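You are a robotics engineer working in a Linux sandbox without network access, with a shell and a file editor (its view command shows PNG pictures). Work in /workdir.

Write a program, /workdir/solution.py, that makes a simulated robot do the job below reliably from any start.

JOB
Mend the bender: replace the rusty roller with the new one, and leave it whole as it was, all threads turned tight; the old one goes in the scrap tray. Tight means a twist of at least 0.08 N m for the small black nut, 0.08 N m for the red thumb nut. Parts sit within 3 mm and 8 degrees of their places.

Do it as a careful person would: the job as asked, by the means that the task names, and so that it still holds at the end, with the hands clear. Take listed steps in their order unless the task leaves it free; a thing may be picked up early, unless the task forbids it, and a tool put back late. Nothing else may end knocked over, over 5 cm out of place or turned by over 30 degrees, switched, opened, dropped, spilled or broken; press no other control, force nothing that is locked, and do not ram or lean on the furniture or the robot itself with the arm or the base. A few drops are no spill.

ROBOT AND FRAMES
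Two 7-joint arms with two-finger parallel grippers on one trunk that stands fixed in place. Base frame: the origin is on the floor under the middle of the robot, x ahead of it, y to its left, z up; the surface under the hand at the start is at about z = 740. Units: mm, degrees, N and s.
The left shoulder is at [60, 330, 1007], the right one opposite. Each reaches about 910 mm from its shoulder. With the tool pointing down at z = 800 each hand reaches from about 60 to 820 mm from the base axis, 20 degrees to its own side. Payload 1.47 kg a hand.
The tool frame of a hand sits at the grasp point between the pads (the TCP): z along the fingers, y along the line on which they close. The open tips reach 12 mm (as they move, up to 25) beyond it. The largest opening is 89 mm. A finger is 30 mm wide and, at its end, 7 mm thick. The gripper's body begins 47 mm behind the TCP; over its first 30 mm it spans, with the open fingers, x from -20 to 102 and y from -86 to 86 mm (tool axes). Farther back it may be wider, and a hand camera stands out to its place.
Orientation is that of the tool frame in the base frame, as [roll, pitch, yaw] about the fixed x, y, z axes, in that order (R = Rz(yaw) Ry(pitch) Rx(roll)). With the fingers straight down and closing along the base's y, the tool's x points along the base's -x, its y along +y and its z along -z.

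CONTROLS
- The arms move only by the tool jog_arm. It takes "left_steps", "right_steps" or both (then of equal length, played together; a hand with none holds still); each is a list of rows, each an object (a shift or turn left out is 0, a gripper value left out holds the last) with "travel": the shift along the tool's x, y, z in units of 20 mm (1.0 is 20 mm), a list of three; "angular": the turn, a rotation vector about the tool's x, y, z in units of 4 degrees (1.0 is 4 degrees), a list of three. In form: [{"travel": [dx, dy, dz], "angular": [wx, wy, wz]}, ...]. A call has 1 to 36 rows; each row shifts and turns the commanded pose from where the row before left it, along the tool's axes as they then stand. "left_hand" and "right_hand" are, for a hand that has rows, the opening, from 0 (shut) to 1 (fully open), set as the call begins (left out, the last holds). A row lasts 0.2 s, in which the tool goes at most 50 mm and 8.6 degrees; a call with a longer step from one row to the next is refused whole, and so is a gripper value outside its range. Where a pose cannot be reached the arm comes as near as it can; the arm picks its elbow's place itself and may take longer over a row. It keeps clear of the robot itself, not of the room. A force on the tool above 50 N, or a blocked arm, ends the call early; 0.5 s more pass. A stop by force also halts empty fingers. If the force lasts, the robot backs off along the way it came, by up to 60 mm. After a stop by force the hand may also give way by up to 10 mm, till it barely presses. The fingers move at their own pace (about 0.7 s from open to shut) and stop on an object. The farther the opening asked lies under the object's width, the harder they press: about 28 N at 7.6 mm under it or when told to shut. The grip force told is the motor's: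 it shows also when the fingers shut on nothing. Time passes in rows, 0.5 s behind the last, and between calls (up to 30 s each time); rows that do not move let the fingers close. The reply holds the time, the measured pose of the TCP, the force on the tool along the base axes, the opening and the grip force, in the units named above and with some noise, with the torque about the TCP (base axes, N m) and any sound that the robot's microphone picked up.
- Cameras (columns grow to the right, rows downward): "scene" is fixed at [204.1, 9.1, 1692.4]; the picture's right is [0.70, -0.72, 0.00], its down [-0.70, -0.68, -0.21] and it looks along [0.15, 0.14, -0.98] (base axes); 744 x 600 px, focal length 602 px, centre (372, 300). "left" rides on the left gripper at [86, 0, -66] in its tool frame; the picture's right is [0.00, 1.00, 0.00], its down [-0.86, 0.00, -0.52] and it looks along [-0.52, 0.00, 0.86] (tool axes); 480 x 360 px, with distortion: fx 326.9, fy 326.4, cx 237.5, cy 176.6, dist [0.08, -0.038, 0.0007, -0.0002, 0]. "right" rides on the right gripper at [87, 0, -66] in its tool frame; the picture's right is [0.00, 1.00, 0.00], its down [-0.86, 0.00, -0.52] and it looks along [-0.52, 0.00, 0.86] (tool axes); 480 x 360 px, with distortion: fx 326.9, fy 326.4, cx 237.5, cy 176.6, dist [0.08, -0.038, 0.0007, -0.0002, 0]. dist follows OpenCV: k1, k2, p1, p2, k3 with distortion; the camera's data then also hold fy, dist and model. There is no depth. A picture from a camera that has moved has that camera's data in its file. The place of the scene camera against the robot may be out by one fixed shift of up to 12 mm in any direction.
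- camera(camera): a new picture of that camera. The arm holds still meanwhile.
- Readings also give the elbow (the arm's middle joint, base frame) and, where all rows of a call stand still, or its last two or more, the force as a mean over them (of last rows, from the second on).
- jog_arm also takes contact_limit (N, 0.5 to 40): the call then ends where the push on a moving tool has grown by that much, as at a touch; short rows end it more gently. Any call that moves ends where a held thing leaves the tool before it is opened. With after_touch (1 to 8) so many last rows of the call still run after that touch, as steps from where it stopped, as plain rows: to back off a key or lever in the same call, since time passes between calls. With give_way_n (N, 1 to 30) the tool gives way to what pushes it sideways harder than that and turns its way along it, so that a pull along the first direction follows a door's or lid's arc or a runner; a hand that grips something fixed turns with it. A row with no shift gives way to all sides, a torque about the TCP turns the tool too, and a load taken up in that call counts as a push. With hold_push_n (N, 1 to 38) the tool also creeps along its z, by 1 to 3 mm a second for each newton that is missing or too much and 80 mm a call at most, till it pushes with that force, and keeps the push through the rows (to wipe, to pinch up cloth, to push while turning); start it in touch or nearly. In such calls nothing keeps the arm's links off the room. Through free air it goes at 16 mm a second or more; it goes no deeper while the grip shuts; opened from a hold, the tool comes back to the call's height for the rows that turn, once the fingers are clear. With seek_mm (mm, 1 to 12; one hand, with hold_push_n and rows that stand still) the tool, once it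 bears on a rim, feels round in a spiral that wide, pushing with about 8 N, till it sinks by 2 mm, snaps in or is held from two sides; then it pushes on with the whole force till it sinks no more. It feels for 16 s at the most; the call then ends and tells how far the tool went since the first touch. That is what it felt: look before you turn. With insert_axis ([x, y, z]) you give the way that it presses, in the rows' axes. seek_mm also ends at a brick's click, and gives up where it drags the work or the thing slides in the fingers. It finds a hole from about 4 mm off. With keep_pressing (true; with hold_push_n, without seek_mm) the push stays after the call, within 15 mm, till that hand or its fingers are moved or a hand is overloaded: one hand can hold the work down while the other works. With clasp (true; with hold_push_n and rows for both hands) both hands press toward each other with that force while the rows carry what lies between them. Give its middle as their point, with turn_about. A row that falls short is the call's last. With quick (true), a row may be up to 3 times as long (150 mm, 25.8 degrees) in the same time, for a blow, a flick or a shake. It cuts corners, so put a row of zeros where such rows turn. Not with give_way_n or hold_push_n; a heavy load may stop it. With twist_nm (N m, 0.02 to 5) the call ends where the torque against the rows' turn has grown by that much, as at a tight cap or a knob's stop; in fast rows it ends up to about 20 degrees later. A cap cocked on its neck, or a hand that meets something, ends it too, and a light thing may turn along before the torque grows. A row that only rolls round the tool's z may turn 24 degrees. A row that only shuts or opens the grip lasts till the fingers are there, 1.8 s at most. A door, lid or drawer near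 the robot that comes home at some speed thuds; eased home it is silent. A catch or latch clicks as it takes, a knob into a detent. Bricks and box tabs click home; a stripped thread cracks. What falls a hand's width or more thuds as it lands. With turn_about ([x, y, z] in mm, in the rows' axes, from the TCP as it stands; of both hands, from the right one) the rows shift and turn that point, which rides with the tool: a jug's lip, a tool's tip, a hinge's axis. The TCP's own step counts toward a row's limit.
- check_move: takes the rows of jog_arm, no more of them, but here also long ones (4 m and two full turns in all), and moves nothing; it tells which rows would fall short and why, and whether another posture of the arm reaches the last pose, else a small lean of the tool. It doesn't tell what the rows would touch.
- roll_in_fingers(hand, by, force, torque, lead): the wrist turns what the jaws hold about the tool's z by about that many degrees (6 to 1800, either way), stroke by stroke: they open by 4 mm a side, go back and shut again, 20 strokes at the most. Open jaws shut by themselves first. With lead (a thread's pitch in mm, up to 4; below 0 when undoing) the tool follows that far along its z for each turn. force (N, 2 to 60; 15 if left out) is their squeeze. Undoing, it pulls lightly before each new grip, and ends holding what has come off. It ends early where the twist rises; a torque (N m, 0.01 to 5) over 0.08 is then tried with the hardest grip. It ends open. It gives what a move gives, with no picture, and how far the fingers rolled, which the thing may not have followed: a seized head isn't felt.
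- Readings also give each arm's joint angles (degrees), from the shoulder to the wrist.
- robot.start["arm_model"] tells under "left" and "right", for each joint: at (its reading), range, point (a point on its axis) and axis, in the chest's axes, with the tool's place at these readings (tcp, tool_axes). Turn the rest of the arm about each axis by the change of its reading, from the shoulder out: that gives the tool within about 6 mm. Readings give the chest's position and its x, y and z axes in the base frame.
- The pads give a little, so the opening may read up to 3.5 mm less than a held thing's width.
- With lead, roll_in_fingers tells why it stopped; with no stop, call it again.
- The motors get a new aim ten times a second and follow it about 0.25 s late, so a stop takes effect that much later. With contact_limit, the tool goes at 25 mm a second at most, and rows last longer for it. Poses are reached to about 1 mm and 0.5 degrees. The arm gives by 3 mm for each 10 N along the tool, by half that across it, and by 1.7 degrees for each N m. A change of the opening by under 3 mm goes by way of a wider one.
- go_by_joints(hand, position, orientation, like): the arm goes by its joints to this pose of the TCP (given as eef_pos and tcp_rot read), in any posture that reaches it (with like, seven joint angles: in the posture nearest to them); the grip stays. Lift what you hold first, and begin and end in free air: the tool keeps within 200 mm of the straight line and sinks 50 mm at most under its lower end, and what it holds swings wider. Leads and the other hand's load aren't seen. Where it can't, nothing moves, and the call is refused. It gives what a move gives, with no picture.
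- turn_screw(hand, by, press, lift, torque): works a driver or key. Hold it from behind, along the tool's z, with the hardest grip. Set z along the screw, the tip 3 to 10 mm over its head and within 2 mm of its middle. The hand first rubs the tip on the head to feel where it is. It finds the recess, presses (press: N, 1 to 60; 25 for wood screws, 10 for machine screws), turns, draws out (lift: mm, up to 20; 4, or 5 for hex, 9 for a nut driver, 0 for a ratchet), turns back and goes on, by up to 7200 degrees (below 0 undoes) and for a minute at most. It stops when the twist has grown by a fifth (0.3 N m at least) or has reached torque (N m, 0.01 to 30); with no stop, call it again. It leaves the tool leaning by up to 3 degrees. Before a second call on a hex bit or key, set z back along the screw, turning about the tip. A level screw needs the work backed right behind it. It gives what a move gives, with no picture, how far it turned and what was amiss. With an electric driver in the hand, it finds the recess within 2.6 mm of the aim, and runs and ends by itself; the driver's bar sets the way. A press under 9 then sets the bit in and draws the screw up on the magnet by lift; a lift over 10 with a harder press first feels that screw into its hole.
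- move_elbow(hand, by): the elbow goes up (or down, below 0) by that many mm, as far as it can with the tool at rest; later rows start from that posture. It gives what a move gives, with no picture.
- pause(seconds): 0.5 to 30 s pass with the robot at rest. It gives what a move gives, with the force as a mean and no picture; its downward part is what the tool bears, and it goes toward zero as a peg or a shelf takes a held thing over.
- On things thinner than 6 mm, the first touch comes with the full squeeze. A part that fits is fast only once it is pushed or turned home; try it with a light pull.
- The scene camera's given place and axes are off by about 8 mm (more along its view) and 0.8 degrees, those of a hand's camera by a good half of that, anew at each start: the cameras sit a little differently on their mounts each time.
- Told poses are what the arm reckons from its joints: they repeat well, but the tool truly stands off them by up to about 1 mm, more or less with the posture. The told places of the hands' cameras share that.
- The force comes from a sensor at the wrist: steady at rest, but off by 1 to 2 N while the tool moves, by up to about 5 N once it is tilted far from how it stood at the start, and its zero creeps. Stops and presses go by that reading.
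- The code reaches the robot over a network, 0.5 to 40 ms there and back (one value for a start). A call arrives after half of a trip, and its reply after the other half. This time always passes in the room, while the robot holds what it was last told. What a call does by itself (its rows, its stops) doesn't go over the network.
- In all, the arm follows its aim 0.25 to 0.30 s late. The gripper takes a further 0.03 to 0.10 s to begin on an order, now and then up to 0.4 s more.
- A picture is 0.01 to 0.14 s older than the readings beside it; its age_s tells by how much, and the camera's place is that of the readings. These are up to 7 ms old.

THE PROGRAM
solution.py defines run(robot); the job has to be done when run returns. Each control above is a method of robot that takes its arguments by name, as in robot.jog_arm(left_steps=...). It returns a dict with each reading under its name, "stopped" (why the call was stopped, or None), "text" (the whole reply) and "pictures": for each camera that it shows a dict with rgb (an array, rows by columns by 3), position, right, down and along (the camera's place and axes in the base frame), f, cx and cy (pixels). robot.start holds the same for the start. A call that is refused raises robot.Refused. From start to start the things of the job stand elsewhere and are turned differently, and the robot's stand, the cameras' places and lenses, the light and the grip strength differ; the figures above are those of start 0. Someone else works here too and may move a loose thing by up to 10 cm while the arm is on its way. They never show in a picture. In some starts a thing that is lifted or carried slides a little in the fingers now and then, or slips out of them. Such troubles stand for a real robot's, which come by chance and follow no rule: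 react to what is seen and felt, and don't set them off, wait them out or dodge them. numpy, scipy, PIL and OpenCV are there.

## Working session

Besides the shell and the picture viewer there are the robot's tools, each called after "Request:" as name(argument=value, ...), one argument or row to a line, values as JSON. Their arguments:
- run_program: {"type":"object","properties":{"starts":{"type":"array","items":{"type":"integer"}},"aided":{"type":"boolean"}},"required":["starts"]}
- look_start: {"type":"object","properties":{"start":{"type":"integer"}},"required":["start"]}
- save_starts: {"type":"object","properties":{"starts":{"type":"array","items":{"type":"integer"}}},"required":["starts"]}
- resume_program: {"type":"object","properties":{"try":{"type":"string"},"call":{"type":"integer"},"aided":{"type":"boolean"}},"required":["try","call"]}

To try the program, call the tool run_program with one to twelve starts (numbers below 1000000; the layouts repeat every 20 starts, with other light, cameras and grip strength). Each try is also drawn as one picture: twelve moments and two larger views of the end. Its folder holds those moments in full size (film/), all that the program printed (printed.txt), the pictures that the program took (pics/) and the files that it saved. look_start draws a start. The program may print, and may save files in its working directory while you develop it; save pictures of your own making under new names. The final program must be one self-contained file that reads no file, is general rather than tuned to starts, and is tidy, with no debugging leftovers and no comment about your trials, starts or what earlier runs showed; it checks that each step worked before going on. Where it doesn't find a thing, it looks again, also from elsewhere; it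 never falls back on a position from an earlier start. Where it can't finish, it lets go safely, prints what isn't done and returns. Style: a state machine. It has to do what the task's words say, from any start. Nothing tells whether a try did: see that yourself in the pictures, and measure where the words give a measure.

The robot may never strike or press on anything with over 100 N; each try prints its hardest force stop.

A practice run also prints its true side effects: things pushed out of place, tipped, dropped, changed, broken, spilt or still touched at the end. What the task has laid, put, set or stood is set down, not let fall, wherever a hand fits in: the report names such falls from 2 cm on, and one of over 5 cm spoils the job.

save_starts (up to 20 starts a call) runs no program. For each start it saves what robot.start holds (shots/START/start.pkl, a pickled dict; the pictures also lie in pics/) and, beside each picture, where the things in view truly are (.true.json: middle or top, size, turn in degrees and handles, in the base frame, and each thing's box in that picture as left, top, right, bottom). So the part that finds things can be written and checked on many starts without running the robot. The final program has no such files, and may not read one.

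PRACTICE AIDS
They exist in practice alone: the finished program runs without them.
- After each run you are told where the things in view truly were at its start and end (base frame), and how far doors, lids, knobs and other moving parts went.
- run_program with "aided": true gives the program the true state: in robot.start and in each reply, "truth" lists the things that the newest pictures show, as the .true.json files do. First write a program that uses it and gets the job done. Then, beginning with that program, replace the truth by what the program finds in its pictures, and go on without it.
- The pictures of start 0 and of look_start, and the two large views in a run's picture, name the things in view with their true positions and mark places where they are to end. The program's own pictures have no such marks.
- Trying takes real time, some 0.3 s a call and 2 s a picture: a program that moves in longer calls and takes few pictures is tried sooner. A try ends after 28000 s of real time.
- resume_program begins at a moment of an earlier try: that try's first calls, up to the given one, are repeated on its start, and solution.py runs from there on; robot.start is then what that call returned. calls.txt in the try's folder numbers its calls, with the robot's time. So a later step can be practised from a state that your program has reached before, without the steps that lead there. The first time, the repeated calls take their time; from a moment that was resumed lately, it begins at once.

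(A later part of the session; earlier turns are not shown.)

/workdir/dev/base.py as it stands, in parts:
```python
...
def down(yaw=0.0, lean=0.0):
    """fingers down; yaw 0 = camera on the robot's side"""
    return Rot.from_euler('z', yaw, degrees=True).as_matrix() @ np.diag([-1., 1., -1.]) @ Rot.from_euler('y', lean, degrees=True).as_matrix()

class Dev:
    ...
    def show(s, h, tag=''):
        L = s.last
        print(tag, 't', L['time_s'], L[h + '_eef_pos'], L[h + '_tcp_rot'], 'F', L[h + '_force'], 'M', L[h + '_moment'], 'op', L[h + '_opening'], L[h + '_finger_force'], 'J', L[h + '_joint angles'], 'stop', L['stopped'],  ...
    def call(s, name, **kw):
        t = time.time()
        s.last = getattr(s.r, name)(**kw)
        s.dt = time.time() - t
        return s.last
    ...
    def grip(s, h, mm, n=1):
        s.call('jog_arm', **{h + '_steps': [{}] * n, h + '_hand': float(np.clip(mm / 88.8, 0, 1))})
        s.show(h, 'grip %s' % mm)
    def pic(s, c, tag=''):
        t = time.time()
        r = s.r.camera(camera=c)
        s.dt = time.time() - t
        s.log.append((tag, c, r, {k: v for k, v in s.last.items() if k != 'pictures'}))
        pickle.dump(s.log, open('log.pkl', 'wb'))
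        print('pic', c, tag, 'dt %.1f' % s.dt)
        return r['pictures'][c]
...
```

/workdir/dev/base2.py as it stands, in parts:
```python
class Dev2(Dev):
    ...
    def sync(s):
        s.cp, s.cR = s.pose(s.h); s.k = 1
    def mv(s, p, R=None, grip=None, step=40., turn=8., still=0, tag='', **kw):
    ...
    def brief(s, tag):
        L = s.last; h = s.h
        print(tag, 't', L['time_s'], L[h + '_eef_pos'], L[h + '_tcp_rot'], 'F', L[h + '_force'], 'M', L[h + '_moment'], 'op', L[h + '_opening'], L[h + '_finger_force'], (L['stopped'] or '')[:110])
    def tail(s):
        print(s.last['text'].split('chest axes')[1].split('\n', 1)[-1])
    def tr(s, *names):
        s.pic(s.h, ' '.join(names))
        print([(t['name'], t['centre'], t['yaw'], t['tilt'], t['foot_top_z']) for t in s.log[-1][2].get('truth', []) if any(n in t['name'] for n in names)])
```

```bash
cd /workdir; cat runs/010_start0/printed.txt | cut -c1-180 | grep -E "^mv (\(|give)|^pause|^\[|^hold|^stopped|^$|grip 0|refus" | sed 's/J \[.*//; s/stopped in row.*/STOP/'; tail -1 runs/010_start0/calls.txt
```

```text
grip 0 t 549.1 [309.8, 11.6, 766.0] [-179.9, 0.1, 89.9] F [-0.4, 0.0, 0.4] M [-0.02, -0.05, 0.0] op 25.9 28.1 
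[('crank', [310.0, -10.0, 855.0], -90.0, 0, [835.0, 876.0])]
[-0.46, 0.04, -0.45]
mv (0, 0, 0) [403.  55. 810.] t 556.7 [403.2, 56.3, 811.8] [-179.9, -0.1, 90.0] F [-0.7, 2.4, 2.9] M [0.07, -0.02, 0.0] op 25.9 28.0 
[('new roller', [403.0, 70.0, 778.0], -180.0, 0, [760.0, 796.0]), ('crank', [403.0, 35.0, 806.0], -90.0, 0, [786.0, 827.0])]
mv (0.7, 0, 0) [403.7  55.  810. ] t 563.1 [404.1, 55.8, 821.8] [-180.0, 0.0, 90.0] F [-0.1, -0.2, 0.4] M [0.04, -0.03, 0.0] op 25.9 28.1 STOP
mv give [403.7  55.  811.5] t 565.9 [403.3, 56.3, 811.9] [-180.0, -0.1, 90.0] F [-0.8, 0.3, 0.8] M [0.01, -0.02, 0.0] op 25.9 28.0 
[('new roller', [403.0, 70.0, 778.0], -180.0, 0, [760.0, 796.0]), ('crank', [403.0, 35.0, 806.0], -90.0, 0, [786.0, 827.0])]
mv (-0.7, 0, 0) [402.3  55.  810. ] t 573.0 [402.2, 56.2, 811.7] [-180.0, -0.2, 90.0] F [-0.2, 2.5, 2.7] M [0.06, 0.0, 0.0] op 25.9 27.5 
[('new roller', [403.0, 70.0, 778.0], -180.0, 0, [760.0, 796.0]), ('crank', [403.0, 35.0, 806.0], -90.0, 0, [785.0, 827.0])]
mv (0, 0.7, 0) [403.   55.7 810. ] t 580.4 [402.9, 56.3, 811.9] [-180.0, -0.1, 90.0] F [-1.3, -1.0, 3.3] M [-0.01, 0.02, 0.02] op 25.9 28.4 
[('new roller', [403.0, 70.0, 778.0], -180.0, 0, [760.0, 796.0]), ('crank', [403.0, 35.0, 806.0], -90.0, 0, [786.0, 827.0])]
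mv (0, -0.7, 0) [403.   54.3 810. ] t 586.8 [403.1, 55.6, 821.7] [-180.0, -0.1, 90.0] F [-0.7, 1.1, 0.0] M [0.04, -0.07, -0.01] op 25.9 28.0 STOP
mv give [402.9  54.4 811.5] t 589.6 [402.9, 56.4, 812.5] [-179.9, -0.1, 90.0] F [-1.4, 2.6, 0.4] M [0.04, -0.03, 0.02] op 25.9 28.0 
[('new roller', [403.0, 70.0, 778.0], -180.0, 0, [760.0, 796.0]), ('crank', [403.0, 35.0, 807.0], -90.0, 0, [786.0, 828.0])]
mv (0, 0, 3) [403.8  55.  810. ] t 595.5 [403.1, 55.8, 821.5] [-179.9, -0.1, 93.0] F [-0.2, 0.8, -0.2] M [0.03, -0.04, 0.0] op 25.9 27.8 STOP
mv give [403.6  55.  811.5] t 598.0 [404.2, 54.7, 821.5] [-180.0, -0.7, 93.1] F [-0.8, -0.7, 0.9] M [0.04, -0.04, 0.01] op 25.9 27.3 STOP
[('new roller', [403.0, 70.0, 778.0], -180.0, 0, [760.0, 796.0]), ('crank', [406.0, 34.0, 816.0], -87.0, 1, [794.0, 837.0])]
mv (1.3, 0, 0) [404.3  55.  810. ] t 603.9 [405.3, 55.2, 821.7] [179.8, -0.4, 90.1] F [-0.2, 0.2, 0.3] M [-0.01, -0.05, 0.0] op 25.9 28.0 STOP
mv give [404.4  55.  811.5] t 606.2 [405.6, 55.4, 821.7] [-180.0, -0.6, 90.1] F [-0.4, -0.1, 0.3] M [0.0, -0.07, 0.0] op 25.9 28.0 STOP
[('new roller', [403.0, 70.0, 778.0], -180.0, 0, [760.0, 796.0]), ('crank', [406.0, 34.0, 816.0], -90.0, 1, [794.0, 837.0])]
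mv (0, 1.3, 0) [403.   56.3 810. ] t 612.1 [403.3, 56.8, 820.7] [-180.0, -0.6, 90.1] F [-0.6, -0.2, 0.0] M [0.0, -0.02, 0.01] op 25.9 28.1 STOP
mv give [403.1  56.3 811.5] t 614.7 [403.3, 56.4, 812.6] [179.9, -0.6, 90.1] F [-0.7, 0.4, -0.4] M [0.01, -0.05, 0.01] op 25.9 27.6 
[('new roller', [403.0, 70.0, 778.0], -180.0, 0, [760.0, 796.0]), ('crank', [404.0, 35.0, 807.0], -90.0, 1, [785.0, 828.0])]
mv (0, -1.3, 0) [403.   53.7 810. ] t 620.6 [402.9, 54.3, 821.8] [-179.9, 0.1, 90.1] F [-0.6, 0.0, 0.5] M [0.02, -0.1, 0.01] op 25.9 27.9 STOP
mv give [402.9  53.7 811.5] t 623.1 [403.6, 54.4, 820.8] [179.9, -0.7, 90.2] F [-0.7, -0.2, 0.9] M [-0.02, -0.04, 0.01] op 25.9 27.7 STOP
[('new roller', [403.0, 70.0, 778.0], -180.0, 0, [760.0, 796.0]), ('crank', [404.0, 33.0, 815.0], -90.0, 3, [792.0, 837.0])]
mv (0, 0, 0) [403.  55. 810.] t 629.9 [403.3, 56.6, 811.7] [180.0, -0.1, 90.3] F [-2.7, 1.5, 1.5] M [0.03, -0.02, 0.04] op 25.9 28.2 
[('new roller', [403.0, 70.0, 778.0], -180.0, 0, [760.0, 796.0]), ('crank', [404.0, 35.0, 806.0], -90.0, 2, [783.0, 828.0])]
[('new roller', [403.0, 70.0, 778.0], -180.0, 0, [760.0, 796.0]), ('crank', [404.0, 35.0, 805.0], -90.0, 4, [780.0, 829.0])]
grip 0 t 636.6 [501.4, 19.1, 767.2] [-179.9, -0.1, 89.9] F [-0.3, 0.2, 0.0] M [-0.04, -0.06, 0.01] op 21.5 27.6 
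[('white spacer', [502.0, 19.0, 839.0], 52.0, 0, [834.0, 844.0])]
mv (0, 0) [403.  70. 821.] t 643.0 [402.8, 70.3, 832.1] [-180.0, 0.0, 90.1] F [-0.5, -0.1, -0.3] M [-0.01, -0.03, 0.01] op 21.5 27.7 STOP
mv give [403.  70. 823.] t 645.5 [402.8, 70.5, 823.7] [-180.0, -0.1, 90.1] F [-0.8, 0.2, 1.6] M [-0.02, -0.05, 0.01] op 21.5 28.2 
[('crank', [404.0, 35.0, 806.0], -89.0, 2, [784.0, 828.0]), ('white spacer', [403.0, 70.0, 802.0], 52.0, 0, [797.0, 806.0])]
mv (1, 0) [404.  70. 821.] t 650.1 [404.3, 70.4, 833.3] [-180.0, -0.1, 90.1] F [-0.3, 0.1, 0.5] M [-0.02, -0.04, 0.01] op 21.5 28.0 STOP
mv give [404.   70.1 823. ] t 652.5 [404.0, 70.2, 833.2] [179.8, -0.3, 90.1] F [-0.9, -0.7, 0.5] M [-0.03, -0.03, 0.01] op 21.5 28.5 STOP
[('crank', [404.0, 35.0, 805.0], -90.0, 5, [780.0, 829.0]), ('white spacer', [404.0, 70.0, 811.0], 52.0, 0, [806.0, 816.0])]
mv (0, 1) [403.  71. 821.] t 656.3 [403.3, 71.8, 843.8] [179.8, -0.3, 90.1] F [-0.1, -0.1, 0.0] M [0.0, -0.02, 0.02] op 21.5 28.6 STOP
mv give [403.   71.1 823. ] t 660.6 [402.9, 71.1, 832.8] [179.8, -0.2, 90.1] F [-0.7, -0.8, 1.4] M [-0.03, -0.03, 0.01] op 21.5 28.0 STOP
[('crank', [404.0, 35.0, 805.0], -90.0, 5, [780.0, 829.0]), ('white spacer', [403.0, 71.0, 811.0], 52.0, 0, [806.0, 816.0])]
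mv (0, -1) [403.  69. 821.] t 665.4 [402.9, 70.5, 832.0] [179.7, -0.2, 90.1] F [-0.4, -0.1, -0.3] M [0.01, -0.03, 0.0] op 21.5 27.8 STOP
mv give [403.  69. 823.] t 668.0 [403.0, 70.3, 823.3] [179.7, -0.3, 90.1] F [-0.5, 0.4, 1.2] M [0.01, -0.02, 0.02] op 21.5 28.0 
[('crank', [404.0, 36.0, 806.0], -89.0, 1, [785.0, 827.0]), ('white spacer', [403.0, 70.0, 801.0], 52.0, 0, [796.0, 806.0])]
mv (0, 0) [403.  70. 821.] t 672.6 [403.1, 70.0, 831.8] [-179.8, 0.1, 90.2] F [-0.4, 0.0, -0.3] M [0.01, -0.05, 0.01] op 21.5 28.4 STOP
mv give [403.   69.9 823. ] t 675.0 [402.9, 70.5, 824.0] [-179.8, 0.1, 90.2] F [-1.1, 0.3, 1.5] M [0.01, -0.05, 0.02] op 21.5 28.0 
[('crank', [404.0, 35.0, 806.0], -89.0, 2, [783.0, 828.0]), ('white spacer', [403.0, 70.0, 802.0], 54.0, 1, [797.0, 807.0])]
[('crank', [404.0, 35.0, 805.0], -89.0, 4, [781.0, 829.0]), ('white spacer', [403.0, 70.0, 802.0], 53.0, 4, [796.0, 808.0])]
grip 0 t 681.9 [501.3, -30.5, 766.6] [179.9, -0.2, 89.9] F [-0.3, 0.1, 0.1] M [-0.02, -0.05, 0.01] op 26.6 27.5 
[('red thumb nut', [501.0, -29.0, 839.0], -90.0, 0, [833.0, 846.0])]
mv (0, 0) [403.  70. 830.] t 688.3 [402.7, 69.9, 843.6] [179.9, 0.1, 89.9] F [-0.2, -0.3, 0.3] M [-0.03, -0.03, 0.01] op 26.6 27.5 STOP
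[('red thumb nut', [403.0, 71.0, 824.0], -90.0, 0, [817.0, 830.0])]
mv (0.6, 0) [403.6  70.  830. ] t 692.6 [403.9, 69.7, 844.0] [179.9, 0.1, 89.9] F [-0.5, -0.1, 0.4] M [-0.01, -0.05, 0.01] op 26.6 28.1 STOP
[('red thumb nut', [404.0, 71.0, 824.0], -90.0, 0, [817.0, 831.0])]
mv (0, 0.6) [403.   70.6 830. ] t 697.1 [402.9, 71.5, 845.0] [179.9, 0.1, 89.9] F [-0.4, -0.1, 0.6] M [-0.01, -0.05, 0.0] op 26.6 27.7 STOP
[('red thumb nut', [403.0, 72.0, 825.0], -90.0, 0, [818.0, 832.0])]
mv (0, -0.6) [403.   69.4 830. ] t 701.5 [403.1, 69.7, 843.5] [179.9, 0.1, 89.9] F [-0.3, -0.4, 0.2] M [-0.02, -0.03, 0.02] op 26.6 28.0 STOP
[('red thumb nut', [403.0, 71.0, 824.0], -90.0, 0, [817.0, 830.0])]
mv (1.2, 0) [404.2  70.  830. ] t 705.8 [404.1, 70.2, 844.4] [179.9, 0.1, 89.9] F [-0.4, -0.2, 0.3] M [-0.01, 0.0, 0.02] op 26.6 27.9 STOP
[('red thumb nut', [404.0, 71.0, 824.0], -90.0, 0, [818.0, 831.0])]
mv (0, 1.2) [403.   71.2 830. ] t 710.1 [403.6, 71.6, 845.0] [180.0, 0.2, 90.3] F [-0.5, -0.2, 0.3] M [-0.01, -0.06, 0.02] op 26.6 27.8 STOP
[('red thumb nut', [404.0, 72.0, 825.0], -90.0, 0, [818.0, 832.0])]
mv (0, 0) [403.  70. 830.] t 714.6 [402.8, 70.1, 843.7] [180.0, 0.2, 90.3] F [-0.3, -0.3, 0.5] M [-0.01, -0.04, 0.01] op 26.6 28.2 STOP
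[('red thumb nut', [403.0, 71.0, 824.0], -90.0, 0, [817.0, 830.0])]
433 714.6 s camera
```

```bash
cd /workdir; cat > dev/e9.py <<'EOF'
def run(robot):
    d = Dev2(robot)
    h = 'right'
    D = down(0); Q = down(-90)
    d.mv([403, 69.2, 850], Q)
    d.mv([403, 69.2, 835], Q, step=0.7, give_way_n=1, contact_limit=8, tag='give')
    d.tr('red')
    d.call('jog_arm', right_steps=[{}] * 5, hold_push_n=5); d.brief('hold'); d.sync()
    d.tr('red')
    for i in range(4):
        d.call('jog_arm', right_steps=[{'angular': [0, 0, 3]}] * 4, hold_push_n=4); d.brief('turn'); d.sync()
        d.tr('red')
    d.mv(d.cp + [0, 0, 5], step=0.5, contact_limit=4, tag='pull')
    d.tr('red')
EOF
cat dev/base.py dev/base2.py dev/e9.py > solution.py
```

```text
(no output)
```

Request:
resume_program(
  try="runs/010_start0",
  call=433,
  aided=true,
)

```text
start 0: the program ran to its end; ended at 729 s after 15 calls; force stops 0; side effects: fb top nut is still touched; picture: runs/011_start0/film.png
truly, at the start (base frame, mm): new roller middle [392.0, -86.0, 758.0], turned -131.0 degrees; brass guide roller middle [426.0, 103.0, 767.0], turned -90.0 degrees; brass guide roller middle [426.0, 37.0, 767.0], turned -90.0 degrees; crank middle [403.0, 35.0, 805.0], turned -90.0 degrees; white spacer middle [403.0, 70.0, 802.0], turned -90.0 degrees; small black nut middle [426.0, 103.0, 779.0], turned -90.0 degrees; small black nut middle [426.0, 37.0, 779.0], turned -90.0 degrees; red thumb nut middle [403.0, 70.0, 813.0], turned -90.0 degrees; rusty roller middle [403.0, 70.0, 778.0], turned -90.0 degrees; scrap top [349.0, 266.0, 744.0], turned -125.0 degrees; scrap tray middle [349.0, 266.0, 754.0], turned -125.0 degrees; pick carton middle [403.0, -240.0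, 749.0], turned -82.0 degrees; knob carton middle [483.0, -250.0, 752.0], turned -96.0 degrees; pickup carton middle [568.0, -240.0, 753.0], turned -86.0 degrees; wax tin middle [323.0, -250.0, 749.0], turned -90.0 degrees; bender leaflet middle [700.0, 191.0, 873.0], turned -84.0 degrees
truly, at the end (base frame, mm): new roller middle [403.0, 70.0, 778.0], turned -179.0 degrees; brass guide roller middle [426.0, 103.0, 767.0], turned -90.0 degrees; brass guide roller middle [426.0, 37.0, 767.0], turned -90.0 degrees; crank middle [404.0, 35.0, 805.0], turned -89.0 degrees; white spacer middle [403.0, 70.0, 802.0], turned 53.0 degrees; small black nut middle [426.0, 103.0, 779.0], turned -90.0 degrees; small black nut middle [426.0, 37.0, 779.0], turned -90.0 degrees; red thumb nut middle [403.0, 70.0, 819.0], turned 78.0 degrees; scrap top [349.0, 266.0, 744.0], turned -125.0 degrees; scrap tray middle [349.0, 266.0, 754.0], turned -125.0 degrees; bender leaflet middle [700.0, 191.0, 873.0], turned -84.0 degrees; pick carton middle [403.0, -240.0, 749.0], turned -82.0 degrees; knob carton middle [483.0, -250.0, 752.0], turned -96.0 degrees; pickup carton middle [568.0, -240.0, 753.0], turned -86.0 degrees
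truly, parts that move: blue card box inner wall turns from 90 (shut) to 0 (open) degrees: 0 at the start, 0 to 0 on the way, 0 at the end; blue card box wall top turns from 90 (shut) to 0 (open) degrees: 0 at the start, 0 to 0 on the way, 0 at the end; blue card box right front ear turns from 90 (shut) to 0 (open) degrees: -0 at the start, -0 to -0 on the way, -0 at the end; blue card box front wall turns from 90 (shut) to 0 (open) degrees: -0 at the start, -0 to -0 on the way, -0 at the end; blue card box left front ear turns from 90 (shut) to 0 (open) degrees: -0 at the start, -0 to -0 on the way, -0 at the end
mv  [403.   69.2 850. ] t 715.4 [403.2, 69.3, 850.6] [-179.6, -0.2, 89.8] F [-0.3, 0.4, -0.2] M [-0.06, -0.06, 0.01] op 26.6 27.5 
mv give [403.   69.2 835. ] t 720.4 [402.6, 68.8, 839.3] [-180.0, -0.1, 89.9] F [-0.1, 0.3, 0.0] M [-0.01, -0.02, 0.02] op 26.6 28.2 stopped in row 22 (right hand): the force on the tool changed by as much as was asked; the commanded pose now 
pic right red dt 0.5
[('red thumb nut', [403.0, 70.0, 819.0], -90.0, 0, [813.0, 826.0])]
hold t 722.0 [402.6, 68.8, 839.3] [179.9, -0.1, 89.9] F [-2.2, -2.4, 6.3] M [-0.04, 0.03, 0.01] op 26.6 28.5 
pic right red dt 0.5
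[('red thumb nut', [403.0, 70.0, 819.0], -90.0, 0, [813.0, 826.0])]
turn t 723.4 [402.1, 69.0, 839.2] [180.0, -0.1, 41.7] F [-1.2, -0.6, 2.4] M [-0.02, -0.02, 0.03] op 26.6 27.5 
pic right red dt 0.5
[('red thumb nut', [403.0, 70.0, 819.0], -138.0, 0, [812.0, 825.0])]
turn t 724.8 [402.0, 69.8, 839.0] [-180.0, -0.1, -5.9] F [-2.5, -0.3, 4.3] M [-0.05, -0.02, 0.03] op 26.6 27.8 
pic right red dt 0.5
[('red thumb nut', [403.0, 70.0, 819.0], 174.0, 0, [812.0, 825.0])]
turn t 726.2 [402.3, 70.2, 838.8] [180.0, 0.0, -54.0] F [-2.8, -0.3, 5.0] M [0.0, 0.02, 0.03] op 26.6 28.2 
pic right red dt 0.5
[('red thumb nut', [403.0, 70.0, 819.0], 126.0, 0, [812.0, 825.0])]
turn t 727.7 [402.9, 70.0, 838.5] [180.0, 0.2, -102.3] F [-0.8, 2.2, 3.6] M [-0.06, 0.0, 0.02] op 26.6 28.0 
pic right red dt 0.5
[('red thumb nut', [403.0, 70.0, 819.0], 78.0, 0, [812.0, 825.0])]
mv pull [402.9  70.  843.5] t 729.3 [402.9, 70.0, 838.6] [179.9, 0.1, -102.2] F [-0.1, 1.0, 0.6] M [0.05, 0.01, -0.01] op 26.6 27.7 stopped in row 5 (right hand): the force on the tool changed by as much as was asked; the commanded pose now l
pic right red dt 0.5
[('red thumb nut', [403.0, 70.0, 819.0], 78.0, 0, [812.0, 825.0])]
```

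```bash
cd /workdir; cat > dev/e10.py <<'EOF'
def run(robot):
    d = Dev2(robot)
    h = 'right'
    D = down(0); Q = down(-90)
    for i in range(3):
        d.call('roll_in_fingers', hand=h, by=1800, lead=1.0, torque=0.12)
        d.show(h, 'roll %.0f' % d.dt); d.tail()
        d.tr('red', 'crank', 'spacer', 'new')
        if d.last['stopped']:
            break
    d.sync()
    d.mv(d.cp, down(-60), turn=20)
    d.grip(h, 0)
    for i in range(30):
        d.call('jog_arm', right_steps=[{'angular': [0, 0, 0.5]}, {}, {}, {}])
        d.brief('twist'); 
        if 'sound' in d.last['text'] or 'crack' in d.last['text']: d.tail()
        if i % 3 == 0: d.tr('red', 'crank')
EOF
cat dev/base.py dev/base2.py dev/e10.py > solution.py
```

```text
(no output)
```

Request:
resume_program(
  try="runs/011_start0",
  call=448,
  aided=true,
)

```text
start 0: the program ran to its end; ended at 920 s after 48 calls; force stops 0; side effects: fb top nut is still touched; picture: runs/012_start0/film.png
truly, at the start (base frame, mm): new roller middle [392.0, -86.0, 758.0], turned -131.0 degrees; brass guide roller middle [426.0, 103.0, 767.0], turned -90.0 degrees; brass guide roller middle [426.0, 37.0, 767.0], turned -90.0 degrees; crank middle [403.0, 35.0, 805.0], turned -90.0 degrees; white spacer middle [403.0, 70.0, 802.0], turned -90.0 degrees; small black nut middle [426.0, 103.0, 779.0], turned -90.0 degrees; small black nut middle [426.0, 37.0, 779.0], turned -90.0 degrees; red thumb nut middle [403.0, 70.0, 813.0], turned -90.0 degrees; rusty roller middle [403.0, 70.0, 778.0], turned -90.0 degrees; scrap top [349.0, 266.0, 744.0], turned -125.0 degrees; scrap tray middle [349.0, 266.0, 754.0], turned -125.0 degrees; pick carton middle [403.0, -240.0, 749.0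], turned -82.0 degrees; knob carton middle [483.0, -250.0, 752.0], turned -96.0 degrees; pickup carton middle [568.0, -240.0, 753.0], turned -86.0 degrees; wax tin middle [323.0, -250.0, 749.0], turned -90.0 degrees; bender leaflet middle [700.0, 191.0, 873.0], turned -84.0 degrees
truly, at the end (base frame, mm): new roller middle [403.0, 70.0, 778.0], turned -180.0 degrees; brass guide roller middle [426.0, 103.0, 767.0], turned -90.0 degrees; brass guide roller middle [426.0, 37.0, 767.0], turned -90.0 degrees; crank middle [403.0, 35.0, 806.0], turned -90.0 degrees; white spacer middle [403.0, 70.0, 802.0], turned 150.0 degrees; small black nut middle [426.0, 103.0, 779.0], turned -90.0 degrees; small black nut middle [426.0, 37.0, 779.0], turned -90.0 degrees; red thumb nut middle [403.0, 70.0, 813.0], turned -92.0 degrees; rusty roller middle [471.0, -120.0, 758.0], turned -90.0 degrees; scrap top [349.0, 266.0, 744.0], turned -125.0 degrees; scrap tray middle [349.0, 266.0, 754.0], turned -125.0 degrees; bender leaflet middle [700.0, 191.0, 873.0], turned -84.0 degrees; knob carton middle [483.0, -250.0, 752.0], turned -96.0 degrees; pickup carton middle [568.0, -240.0, 753.0], turned -86.0 degrees
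.1, 90.3] F [-0.2, -0.1, -0.1] M [0.04, -0.05, 0.13] op 27.4 28.1 
twist t 899.5 [402.5, 69.8, 834.0] [-180.0, -0.1, 88.6] F [-0.3, 0.3, -0.1] M [-0.02, -0.07, 0.18] op 26.6 28.0 
pic right red crank dt 0.6
[('crank', [403.0, 35.0, 806.0], -90.0, 2, [783.0, 828.0]), ('red thumb nut', [403.0, 70.0, 813.0], -92.0, 0, [807.0, 820.0])]
twist t 900.9 [402.5, 69.4, 834.0] [180.0, -0.1, 86.8] F [-2.4, 1.0, -0.3] M [0.02, -0.01, 0.28] op 27.4 27.5 
twist t 902.3 [402.5, 69.1, 834.0] [-179.9, -0.1, 84.9] F [-0.8, -1.2, 0.2] M [0.0, 0.05, 0.36] op 27.4 27.8 
twist t 903.7 [402.6, 69.6, 834.0] [-179.8, 0.0, 82.9] F [-2.4, -1.7, 0.5] M [-0.05, -0.06, 0.34] op 27.8 27.7 
pic right red crank dt 0.5
[('crank', [403.0, 35.0, 806.0], -90.0, 2, [783.0, 828.0]), ('red thumb nut', [403.0, 70.0, 813.0], -92.0, 0, [807.0, 820.0])]
twist t 905.1 [402.6, 69.8, 834.0] [-179.9, 0.0, 80.7] F [-0.2, 0.5, 0.0] M [0.01, 0.0, 0.32] op 27.8 28.1 
twist t 906.5 [402.5, 69.3, 833.9] [-179.8, -0.1, 78.6] F [-2.8, 0.7, -0.1] M [0.01, -0.01, 0.28] op 27.8 28.0 
twist t 907.8 [402.6, 69.7, 833.9] [-179.9, 0.2, 76.7] F [-3.2, -0.7, 0.6] M [-0.04, -0.11, 0.23] op 28.1 27.8 
pic right red crank dt 0.5
[('crank', [403.0, 35.0, 806.0], -90.0, 2, [783.0, 828.0]), ('red thumb nut', [403.0, 70.0, 813.0], -92.0, 0, [807.0, 820.0])]
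twist t 909.2 [402.5, 69.5, 833.9] [-179.9, 0.3, 74.7] F [-1.2, -0.6, -0.1] M [0.01, 0.04, 0.23] op 28.1 28.2 
twist t 911.4 [402.5, 69.7, 833.8] [179.9, 0.1, 72.3] F [0.0, 0.9, -0.1] M [-0.03, -0.15, 0.12] op 28.1 27.8 
twist t 912.8 [402.4, 69.4, 833.8] [179.9, 0.2, 70.6] F [-1.7, 2.0, -2.6] M [0.02, -0.03, 0.16] op 28.1 27.8 
pic right red crank dt 0.5
[('crank', [403.0, 35.0, 806.0], -90.0, 2, [783.0, 828.0]), ('red thumb nut', [403.0, 70.0, 813.0], -92.0, 0, [807.0, 820.0])]
twist t 914.2 [402.3, 69.2, 833.9] [-180.0, 0.3, 68.3] F [-2.9, -1.2, -1.5] M [-0.02, -0.04, 0.13] op 27.8 27.8 
twist t 915.6 [402.4, 69.5, 833.9] [-180.0, 0.0, 66.5] F [-2.3, 1.3, -0.8] M [-0.01, 0.01, 0.09] op 27.8 28.2 
twist t 917.0 [402.4, 69.5, 834.0] [-179.9, 0.0, 64.4] F [-1.1, 0.2, 0.1] M [0.01, -0.01, 0.09] op 27.8 28.0 
pic right red crank dt 0.6
[('crank', [403.0, 35.0, 806.0], -90.0, 2, [783.0, 828.0]), ('red thumb nut', [403.0, 70.0, 813.0], -92.0, 0, [807.0, 820.0])]
twist t 918.4 [402.3, 69.3, 834.0] [180.0, 0.0, 62.3] F [-1.2, -0.5, 0.0] M [0.01, -0.07, 0.02] op 27.4 27.3 
twist t 919.8 [402.5, 69.6, 834.1] [-179.8, 0.0, 60.3] F [-1.9, 1.7, -0.2] M [0.03, 0.09, 0.08] op 27.4 28.1
```

```bash
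cd /workdir; cat runs/012_start0/printed.txt | cut -c1-330 | grep -v "^pic"; tail -1 runs/012_start0/calls.txt
```

```text
roll 42 t 789.1 [402.9, 69.4, 837.0] [179.6, -0.6, -112.2] F [-0.2, 0.0, -0.3] M [0.0, -0.03, 0.01] op 41.1 0.0 J [52.6, 20.4, -3.5, 113.1, 1.9, 47.3, 160.2] stop None []
fingers rolled: 910.0
strokes: 6
[('new roller', [403.0, 70.0, 778.0], -179.0, 0, [760.0, 796.0]), ('crank', [404.0, 35.0, 805.0], -89.0, 4, [781.0, 829.0]), ('white spacer', [403.0, 70.0, 802.0], 53.0, 4, [796.0, 808.0]), ('red thumb nut', [403.0, 70.0, 816.0], -112.0, 0, [810.0, 823.0])]
roll 43 t 850.4 [402.9, 69.8, 834.1] [179.6, -0.1, -112.8] F [-0.3, 0.2, 0.1] M [-0.03, -0.05, 0.01] op 41.1 0.0 J [53.0, 20.4, -4.0, 113.6, 2.4, 46.3, 160.3] stop None []
fingers rolled: 900.0
strokes: 6
[('new roller', [403.0, 70.0, 778.0], -180.0, 0, [760.0, 796.0]), ('crank', [404.0, 35.0, 805.0], -90.0, 4, [781.0, 829.0]), ('white spacer', [403.0, 70.0, 802.0], -92.0, 2, [797.0, 807.0]), ('red thumb nut', [403.0, 70.0, 814.0], 68.0, 0, [807.0, 820.0])]
roll 29 t 874.1 [403.2, 69.5, 834.1] [179.9, 0.5, -28.0] F [-0.2, 0.1, -0.3] M [-0.01, -0.04, 0.01] op 41.1 0.0 J [40.9, 20.6, 8.9, 113.6, -3.7, 46.3, 79.7] stop the twist at the wrist rose to the torque asked for []
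fingers rolled: 133.0
strokes: 3
stopped: the twist at the wrist rose to the torque asked for
[('new roller', [403.0, 70.0, 778.0], -180.0, 0, [760.0, 796.0]), ('crank', [404.0, 35.0, 805.0], -89.0, 3, [783.0, 828.0]), ('white spacer', [403.0, 70.0, 802.0], 154.0, 1, [797.0, 807.0]), ('red thumb nut', [403.0, 70.0, 813.0], -88.0, 0, [807.0, 820.0])]
mv  [403.2  69.5 834.1] t 876.3 [403.0, 69.5, 834.0] [-180.0, 0.3, 120.6] F [-0.1, 0.1, -0.2] M [-0.01, -0.02, 0.01] op 41.1 0.1 
grip 0 t 877.3 [403.5, 68.9, 834.2] [-179.7, 0.1, 120.3] F [-0.2, -2.1, 0.3] M [-0.06, 0.09, -0.01] op 27.4 28.3 J [19.3, 23.8, 32.4, 113.1, -16.9, 48.0, -59.2] stop None []
twist t 878.7 [403.3, 68.8, 834.2] [179.9, -0.1, 118.4] F [-0.2, -0.7, 0.1] M [-0.05, 0.01, 0.12] op 27.4 28.0 
[('crank', [403.0, 35.0, 806.0], -90.0, 2, [783.0, 828.0]), ('red thumb nut', [403.0, 70.0, 813.0], -89.0, 0, [807.0, 820.0])]
twist t 880.1 [403.3, 68.8, 834.2] [179.8, 0.0, 116.5] F [-0.2, -0.3, 0.0] M [-0.01, -0.03, 0.11] op 27.4 27.8 
twist t 881.5 [403.2, 69.0, 834.2] [179.8, 0.0, 114.8] F [-0.2, -0.1, 0.0] M [-0.03, -0.08, 0.38] op 27.4 27.5 
twist t 882.9 [403.2, 69.0, 834.1] [-180.0, 0.2, 112.7] F [-0.2, -0.2, 0.3] M [-0.06, 0.01, 0.29] op 27.8 27.9 
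[('crank', [403.0, 35.0, 806.0], -90.0, 2, [783.0, 828.0]), ('red thumb nut', [403.0, 70.0, 813.0], -92.0, 0, [807.0, 820.0])]
twist t 884.3 [403.0, 69.3, 834.1] [179.9, 0.2, 110.6] F [-0.3, -0.1, -0.3] M [0.0, -0.1, 0.3] op 27.8 27.3 
twist t 885.6 [402.7, 69.4, 834.1] [179.7, 0.1, 108.5] F [-0.6, -0.6, -0.1] M [0.02, -0.16, 0.24] op 27.8 27.9 
twist t 887.0 [402.7, 69.6, 834.1] [-180.0, -0.1, 106.5] F [-1.9, 1.3, 0.1] M [0.12, 0.0, 0.12] op 28.1 27.8 
[('crank', [403.0, 35.0, 806.0], -90.0, 2, [783.0, 828.0]), ('red thumb nut', [403.0, 70.0, 813.0], -92.0, 0, [807.0, 820.0])]
twist t 888.4 [402.9, 69.1, 834.1] [180.0, -0.2, 104.6] F [-2.2, 1.2, 0.1] M [0.05, 0.04, 0.21] op 28.1 28.0 
twist t 889.8 [403.1, 68.8, 834.1] [-179.8, -0.1, 102.3] F [-0.5, -0.7, 0.1] M [-0.03, 0.08, 0.18] op 28.1 27.9 
twist t 891.2 [403.0, 69.3, 834.0] [-180.0, 0.4, 100.6] F [-2.3, -1.6, 0.6] M [-0.04, -0.06, 0.16] op 28.1 28.1 
[('crank', [403.0, 35.0, 806.0], -90.0, 2, [783.0, 828.0]), ('red thumb nut', [403.0, 70.0, 813.0], -92.0, 0, [807.0, 820.0])]
twist t 892.6 [402.6, 69.4, 834.2] [-179.8, 0.2, 98.4] F [-0.1, 0.0, 0.0] M [-0.02, 0.05, 0.15] op 28.1 28.1 
twist t 894.0 [402.6, 69.5, 834.1] [-180.0, 0.1, 96.4] F [-0.6, -0.1, 0.0] M [0.04, -0.13, 0.12] op 27.8 28.1 
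twist t 895.4 [402.6, 69.4, 834.1] [-180.0, 0.1, 94.2] F [-0.1, 0.2, -0.1] M [-0.01, 0.04, 0.1] op 27.8 27.9 
[('crank', [403.0, 35.0, 806.0], -90.0, 2, [783.0, 828.0]), ('red thumb nut', [403.0, 70.0, 813.0], -92.0, 0, [807.0, 820.0])]
twist t 896.8 [402.6, 69.5, 834.1] [-179.8, 0.1, 92.4] F [-0.1, 0.2, -0.2] M [-0.04, 0.0, 0.03] op 27.4 27.9 
twist t 898.1 [402.6, 69.7, 834.0] [-179.9, -0.1, 90.3] F [-0.2, -0.1, -0.1] M [0.04, -0.05, 0.13] op 27.4 28.1 
twist t 899.5 [402.5, 69.8, 834.0] [-180.0, -0.1, 88.6] F [-0.3, 0.3, -0.1] M [-0.02, -0.07, 0.18] op 26.6 28.0 
[('crank', [403.0, 35.0, 806.0], -90.0, 2, [783.0, 828.0]), ('red thumb nut', [403.0, 70.0, 813.0], -92.0, 0, [807.0, 820.0])]
twist t 900.9 [402.5, 69.4, 834.0] [180.0, -0.1, 86.8] F [-2.4, 1.0, -0.3] M [0.02, -0.01, 0.28] op 27.4 27.5 
twist t 902.3 [402.5, 69.1, 834.0] [-179.9, -0.1, 84.9] F [-0.8, -1.2, 0.2] M [0.0, 0.05, 0.36] op 27.4 27.8 
twist t 903.7 [402.6, 69.6, 834.0] [-179.8, 0.0, 82.9] F [-2.4, -1.7, 0.5] M [-0.05, -0.06, 0.34] op 27.8 27.7 
[('crank', [403.0, 35.0, 806.0], -90.0, 2, [783.0, 828.0]), ('red thumb nut', [403.0, 70.0, 813.0], -92.0, 0, [807.0, 820.0])]
twist t 905.1 [402.6, 69.8, 834.0] [-179.9, 0.0, 80.7] F [-0.2, 0.5, 0.0] M [0.01, 0.0, 0.32] op 27.8 28.1 
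twist t 906.5 [402.5, 69.3, 833.9] [-179.8, -0.1, 78.6] F [-2.8, 0.7, -0.1] M [0.01, -0.01, 0.28] op 27.8 28.0 
twist t 907.8 [402.6, 69.7, 833.9] [-179.9, 0.2, 76.7] F [-3.2, -0.7, 0.6] M [-0.04, -0.11, 0.23] op 28.1 27.8 
[('crank', [403.0, 35.0, 806.0], -90.0, 2, [783.0, 828.0]), ('red thumb nut', [403.0, 70.0, 813.0], -92.0, 0, [807.0, 820.0])]
twist t 909.2 [402.5, 69.5, 833.9] [-179.9, 0.3, 74.7] F [-1.2, -0.6, -0.1] M [0.01, 0.04, 0.23] op 28.1 28.2 
twist t 911.4 [402.5, 69.7, 833.8] [179.9, 0.1, 72.3] F [0.0, 0.9, -0.1] M [-0.03, -0.15, 0.12] op 28.1 27.8 
twist t 912.8 [402.4, 69.4, 833.8] [179.9, 0.2, 70.6] F [-1.7, 2.0, -2.6] M [0.02, -0.03, 0.16] op 28.1 27.8 
[('crank', [403.0, 35.0, 806.0], -90.0, 2, [783.0, 828.0]), ('red thumb nut', [403.0, 70.0, 813.0], -92.0, 0, [807.0, 820.0])]
twist t 914.2 [402.3, 69.2, 833.9] [-180.0, 0.3, 68.3] F [-2.9, -1.2, -1.5] M [-0.02, -0.04, 0.13] op 27.8 27.8 
twist t 915.6 [402.4, 69.5, 833.9] [-180.0, 0.0, 66.5] F [-2.3, 1.3, -0.8] M [-0.01, 0.01, 0.09] op 27.8 28.2 
twist t 917.0 [402.4, 69.5, 834.0] [-179.9, 0.0, 64.4] F [-1.1, 0.2, 0.1] M [0.01, -0.01, 0.09] op 27.8 28.0 
[('crank', [403.0, 35.0, 806.0], -90.0, 2, [783.0, 828.0]), ('red thumb nut', [403.0, 70.0, 813.0], -92.0, 0, [807.0, 820.0])]
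twist t 918.4 [402.3, 69.3, 834.0] [180.0, 0.0, 62.3] F [-1.2, -0.5, 0.0] M [0.01, -0.07, 0.02] op 27.4 27.3 
twist t 919.8 [402.5, 69.6, 834.1] [-179.8, 0.0, 60.3] F [-1.9, 1.7, -0.2] M [0.03, 0.09, 0.08] op 27.4 28.1 
496 919.8 s jog_arm
```

```bash
cd /workdir; cat > dev/cam.py <<'EOF'
import numpy as np, cv2, pickle
def ray(pic,u,v):
    K=np.array([[pic['f'],0,pic['cx']],[0,pic.get('fy',pic['f']),pic['cy']],[0,0,1.]])
    x,y=cv2.undistortPoints(np.array([[[u,v]]],float),K,np.array(pic.get('dist',np.zeros(5)),float))[0,0]
    return x*pic['right']+y*pic['down']+pic['along']
def onz(pic,u,v,z):
    r=ray(pic,u,v); return pic['position']+r*(z-pic['position'][2])/r[2]
def proj(pic,P):
    d=np.asarray(P,float)-pic['position']
    x=d@pic['right']/(d@pic['along']); y=d@pic['down']/(d@pic['along'])
    k=pic.get('dist',np.zeros(5)); r2=x*x+y*y; f=1+k[0]*r2+k[1]*r2*r2
    return np.stack([pic['cx']+pic['f']*(x*f+2*k[2]*x*y+k[3]*(r2+2*x*x)),pic['cy']+pic.get('fy',pic['f'])*(y*f+k[2]*(r2+2*y*y)+2*k[3]*x*y)],-1)
def ortho(pic,x0,x1,y0,y1,z,res=1.):
    X,Y=np.meshgrid(np.arange(x1,x0,-res),np.arange(y1,y0,-res),indexing='ij')
    uv=proj(pic,np.stack([X,Y,np.full_like(X,z)],-1)).astype(np.float32)
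    return cv2.remap(pic['rgb'],uv[...,0],uv[...,1],cv2.INTER_LINEAR)
EOF
python3 - <<'EOF'
import sys; sys.path.insert(0,'dev')
from cam import *
from PIL import Image, ImageDraw
W=Image.new('RGB',(2*900,2*560))
for i,(s,xb,yb) in enumerate([(13,403,70),(16,353,70),(1,353,20),(17,553,20)]):
    p=pickle.load(open(f'shots/{s}/start.pkl','rb'))['pictures']['scene']
    im=Image.fromarray(ortho(p,xb-240,xb+600,yb-750,yb+600,740,1.5))
    dr=ImageDraw.Draw(im)
    for x in range(-200,600,100): dr.line([(0,(600-x)/1.5),(900,(600-x)/1.5)],fill=(0,255,255)); dr.text((2,(600-x)/1.5),str(x))
    for y in range(-700,600,100): dr.line([((600-y)/1.5,0),((600-y)/1.5,560)],fill=(0,255,255)); dr.text(((600-y)/1.5+2,2),str(y))
    W.paste(im,((i%2)*900,(i//2)*560))
W.save('v/a.png')
EOF
```

```text
(no output)
```

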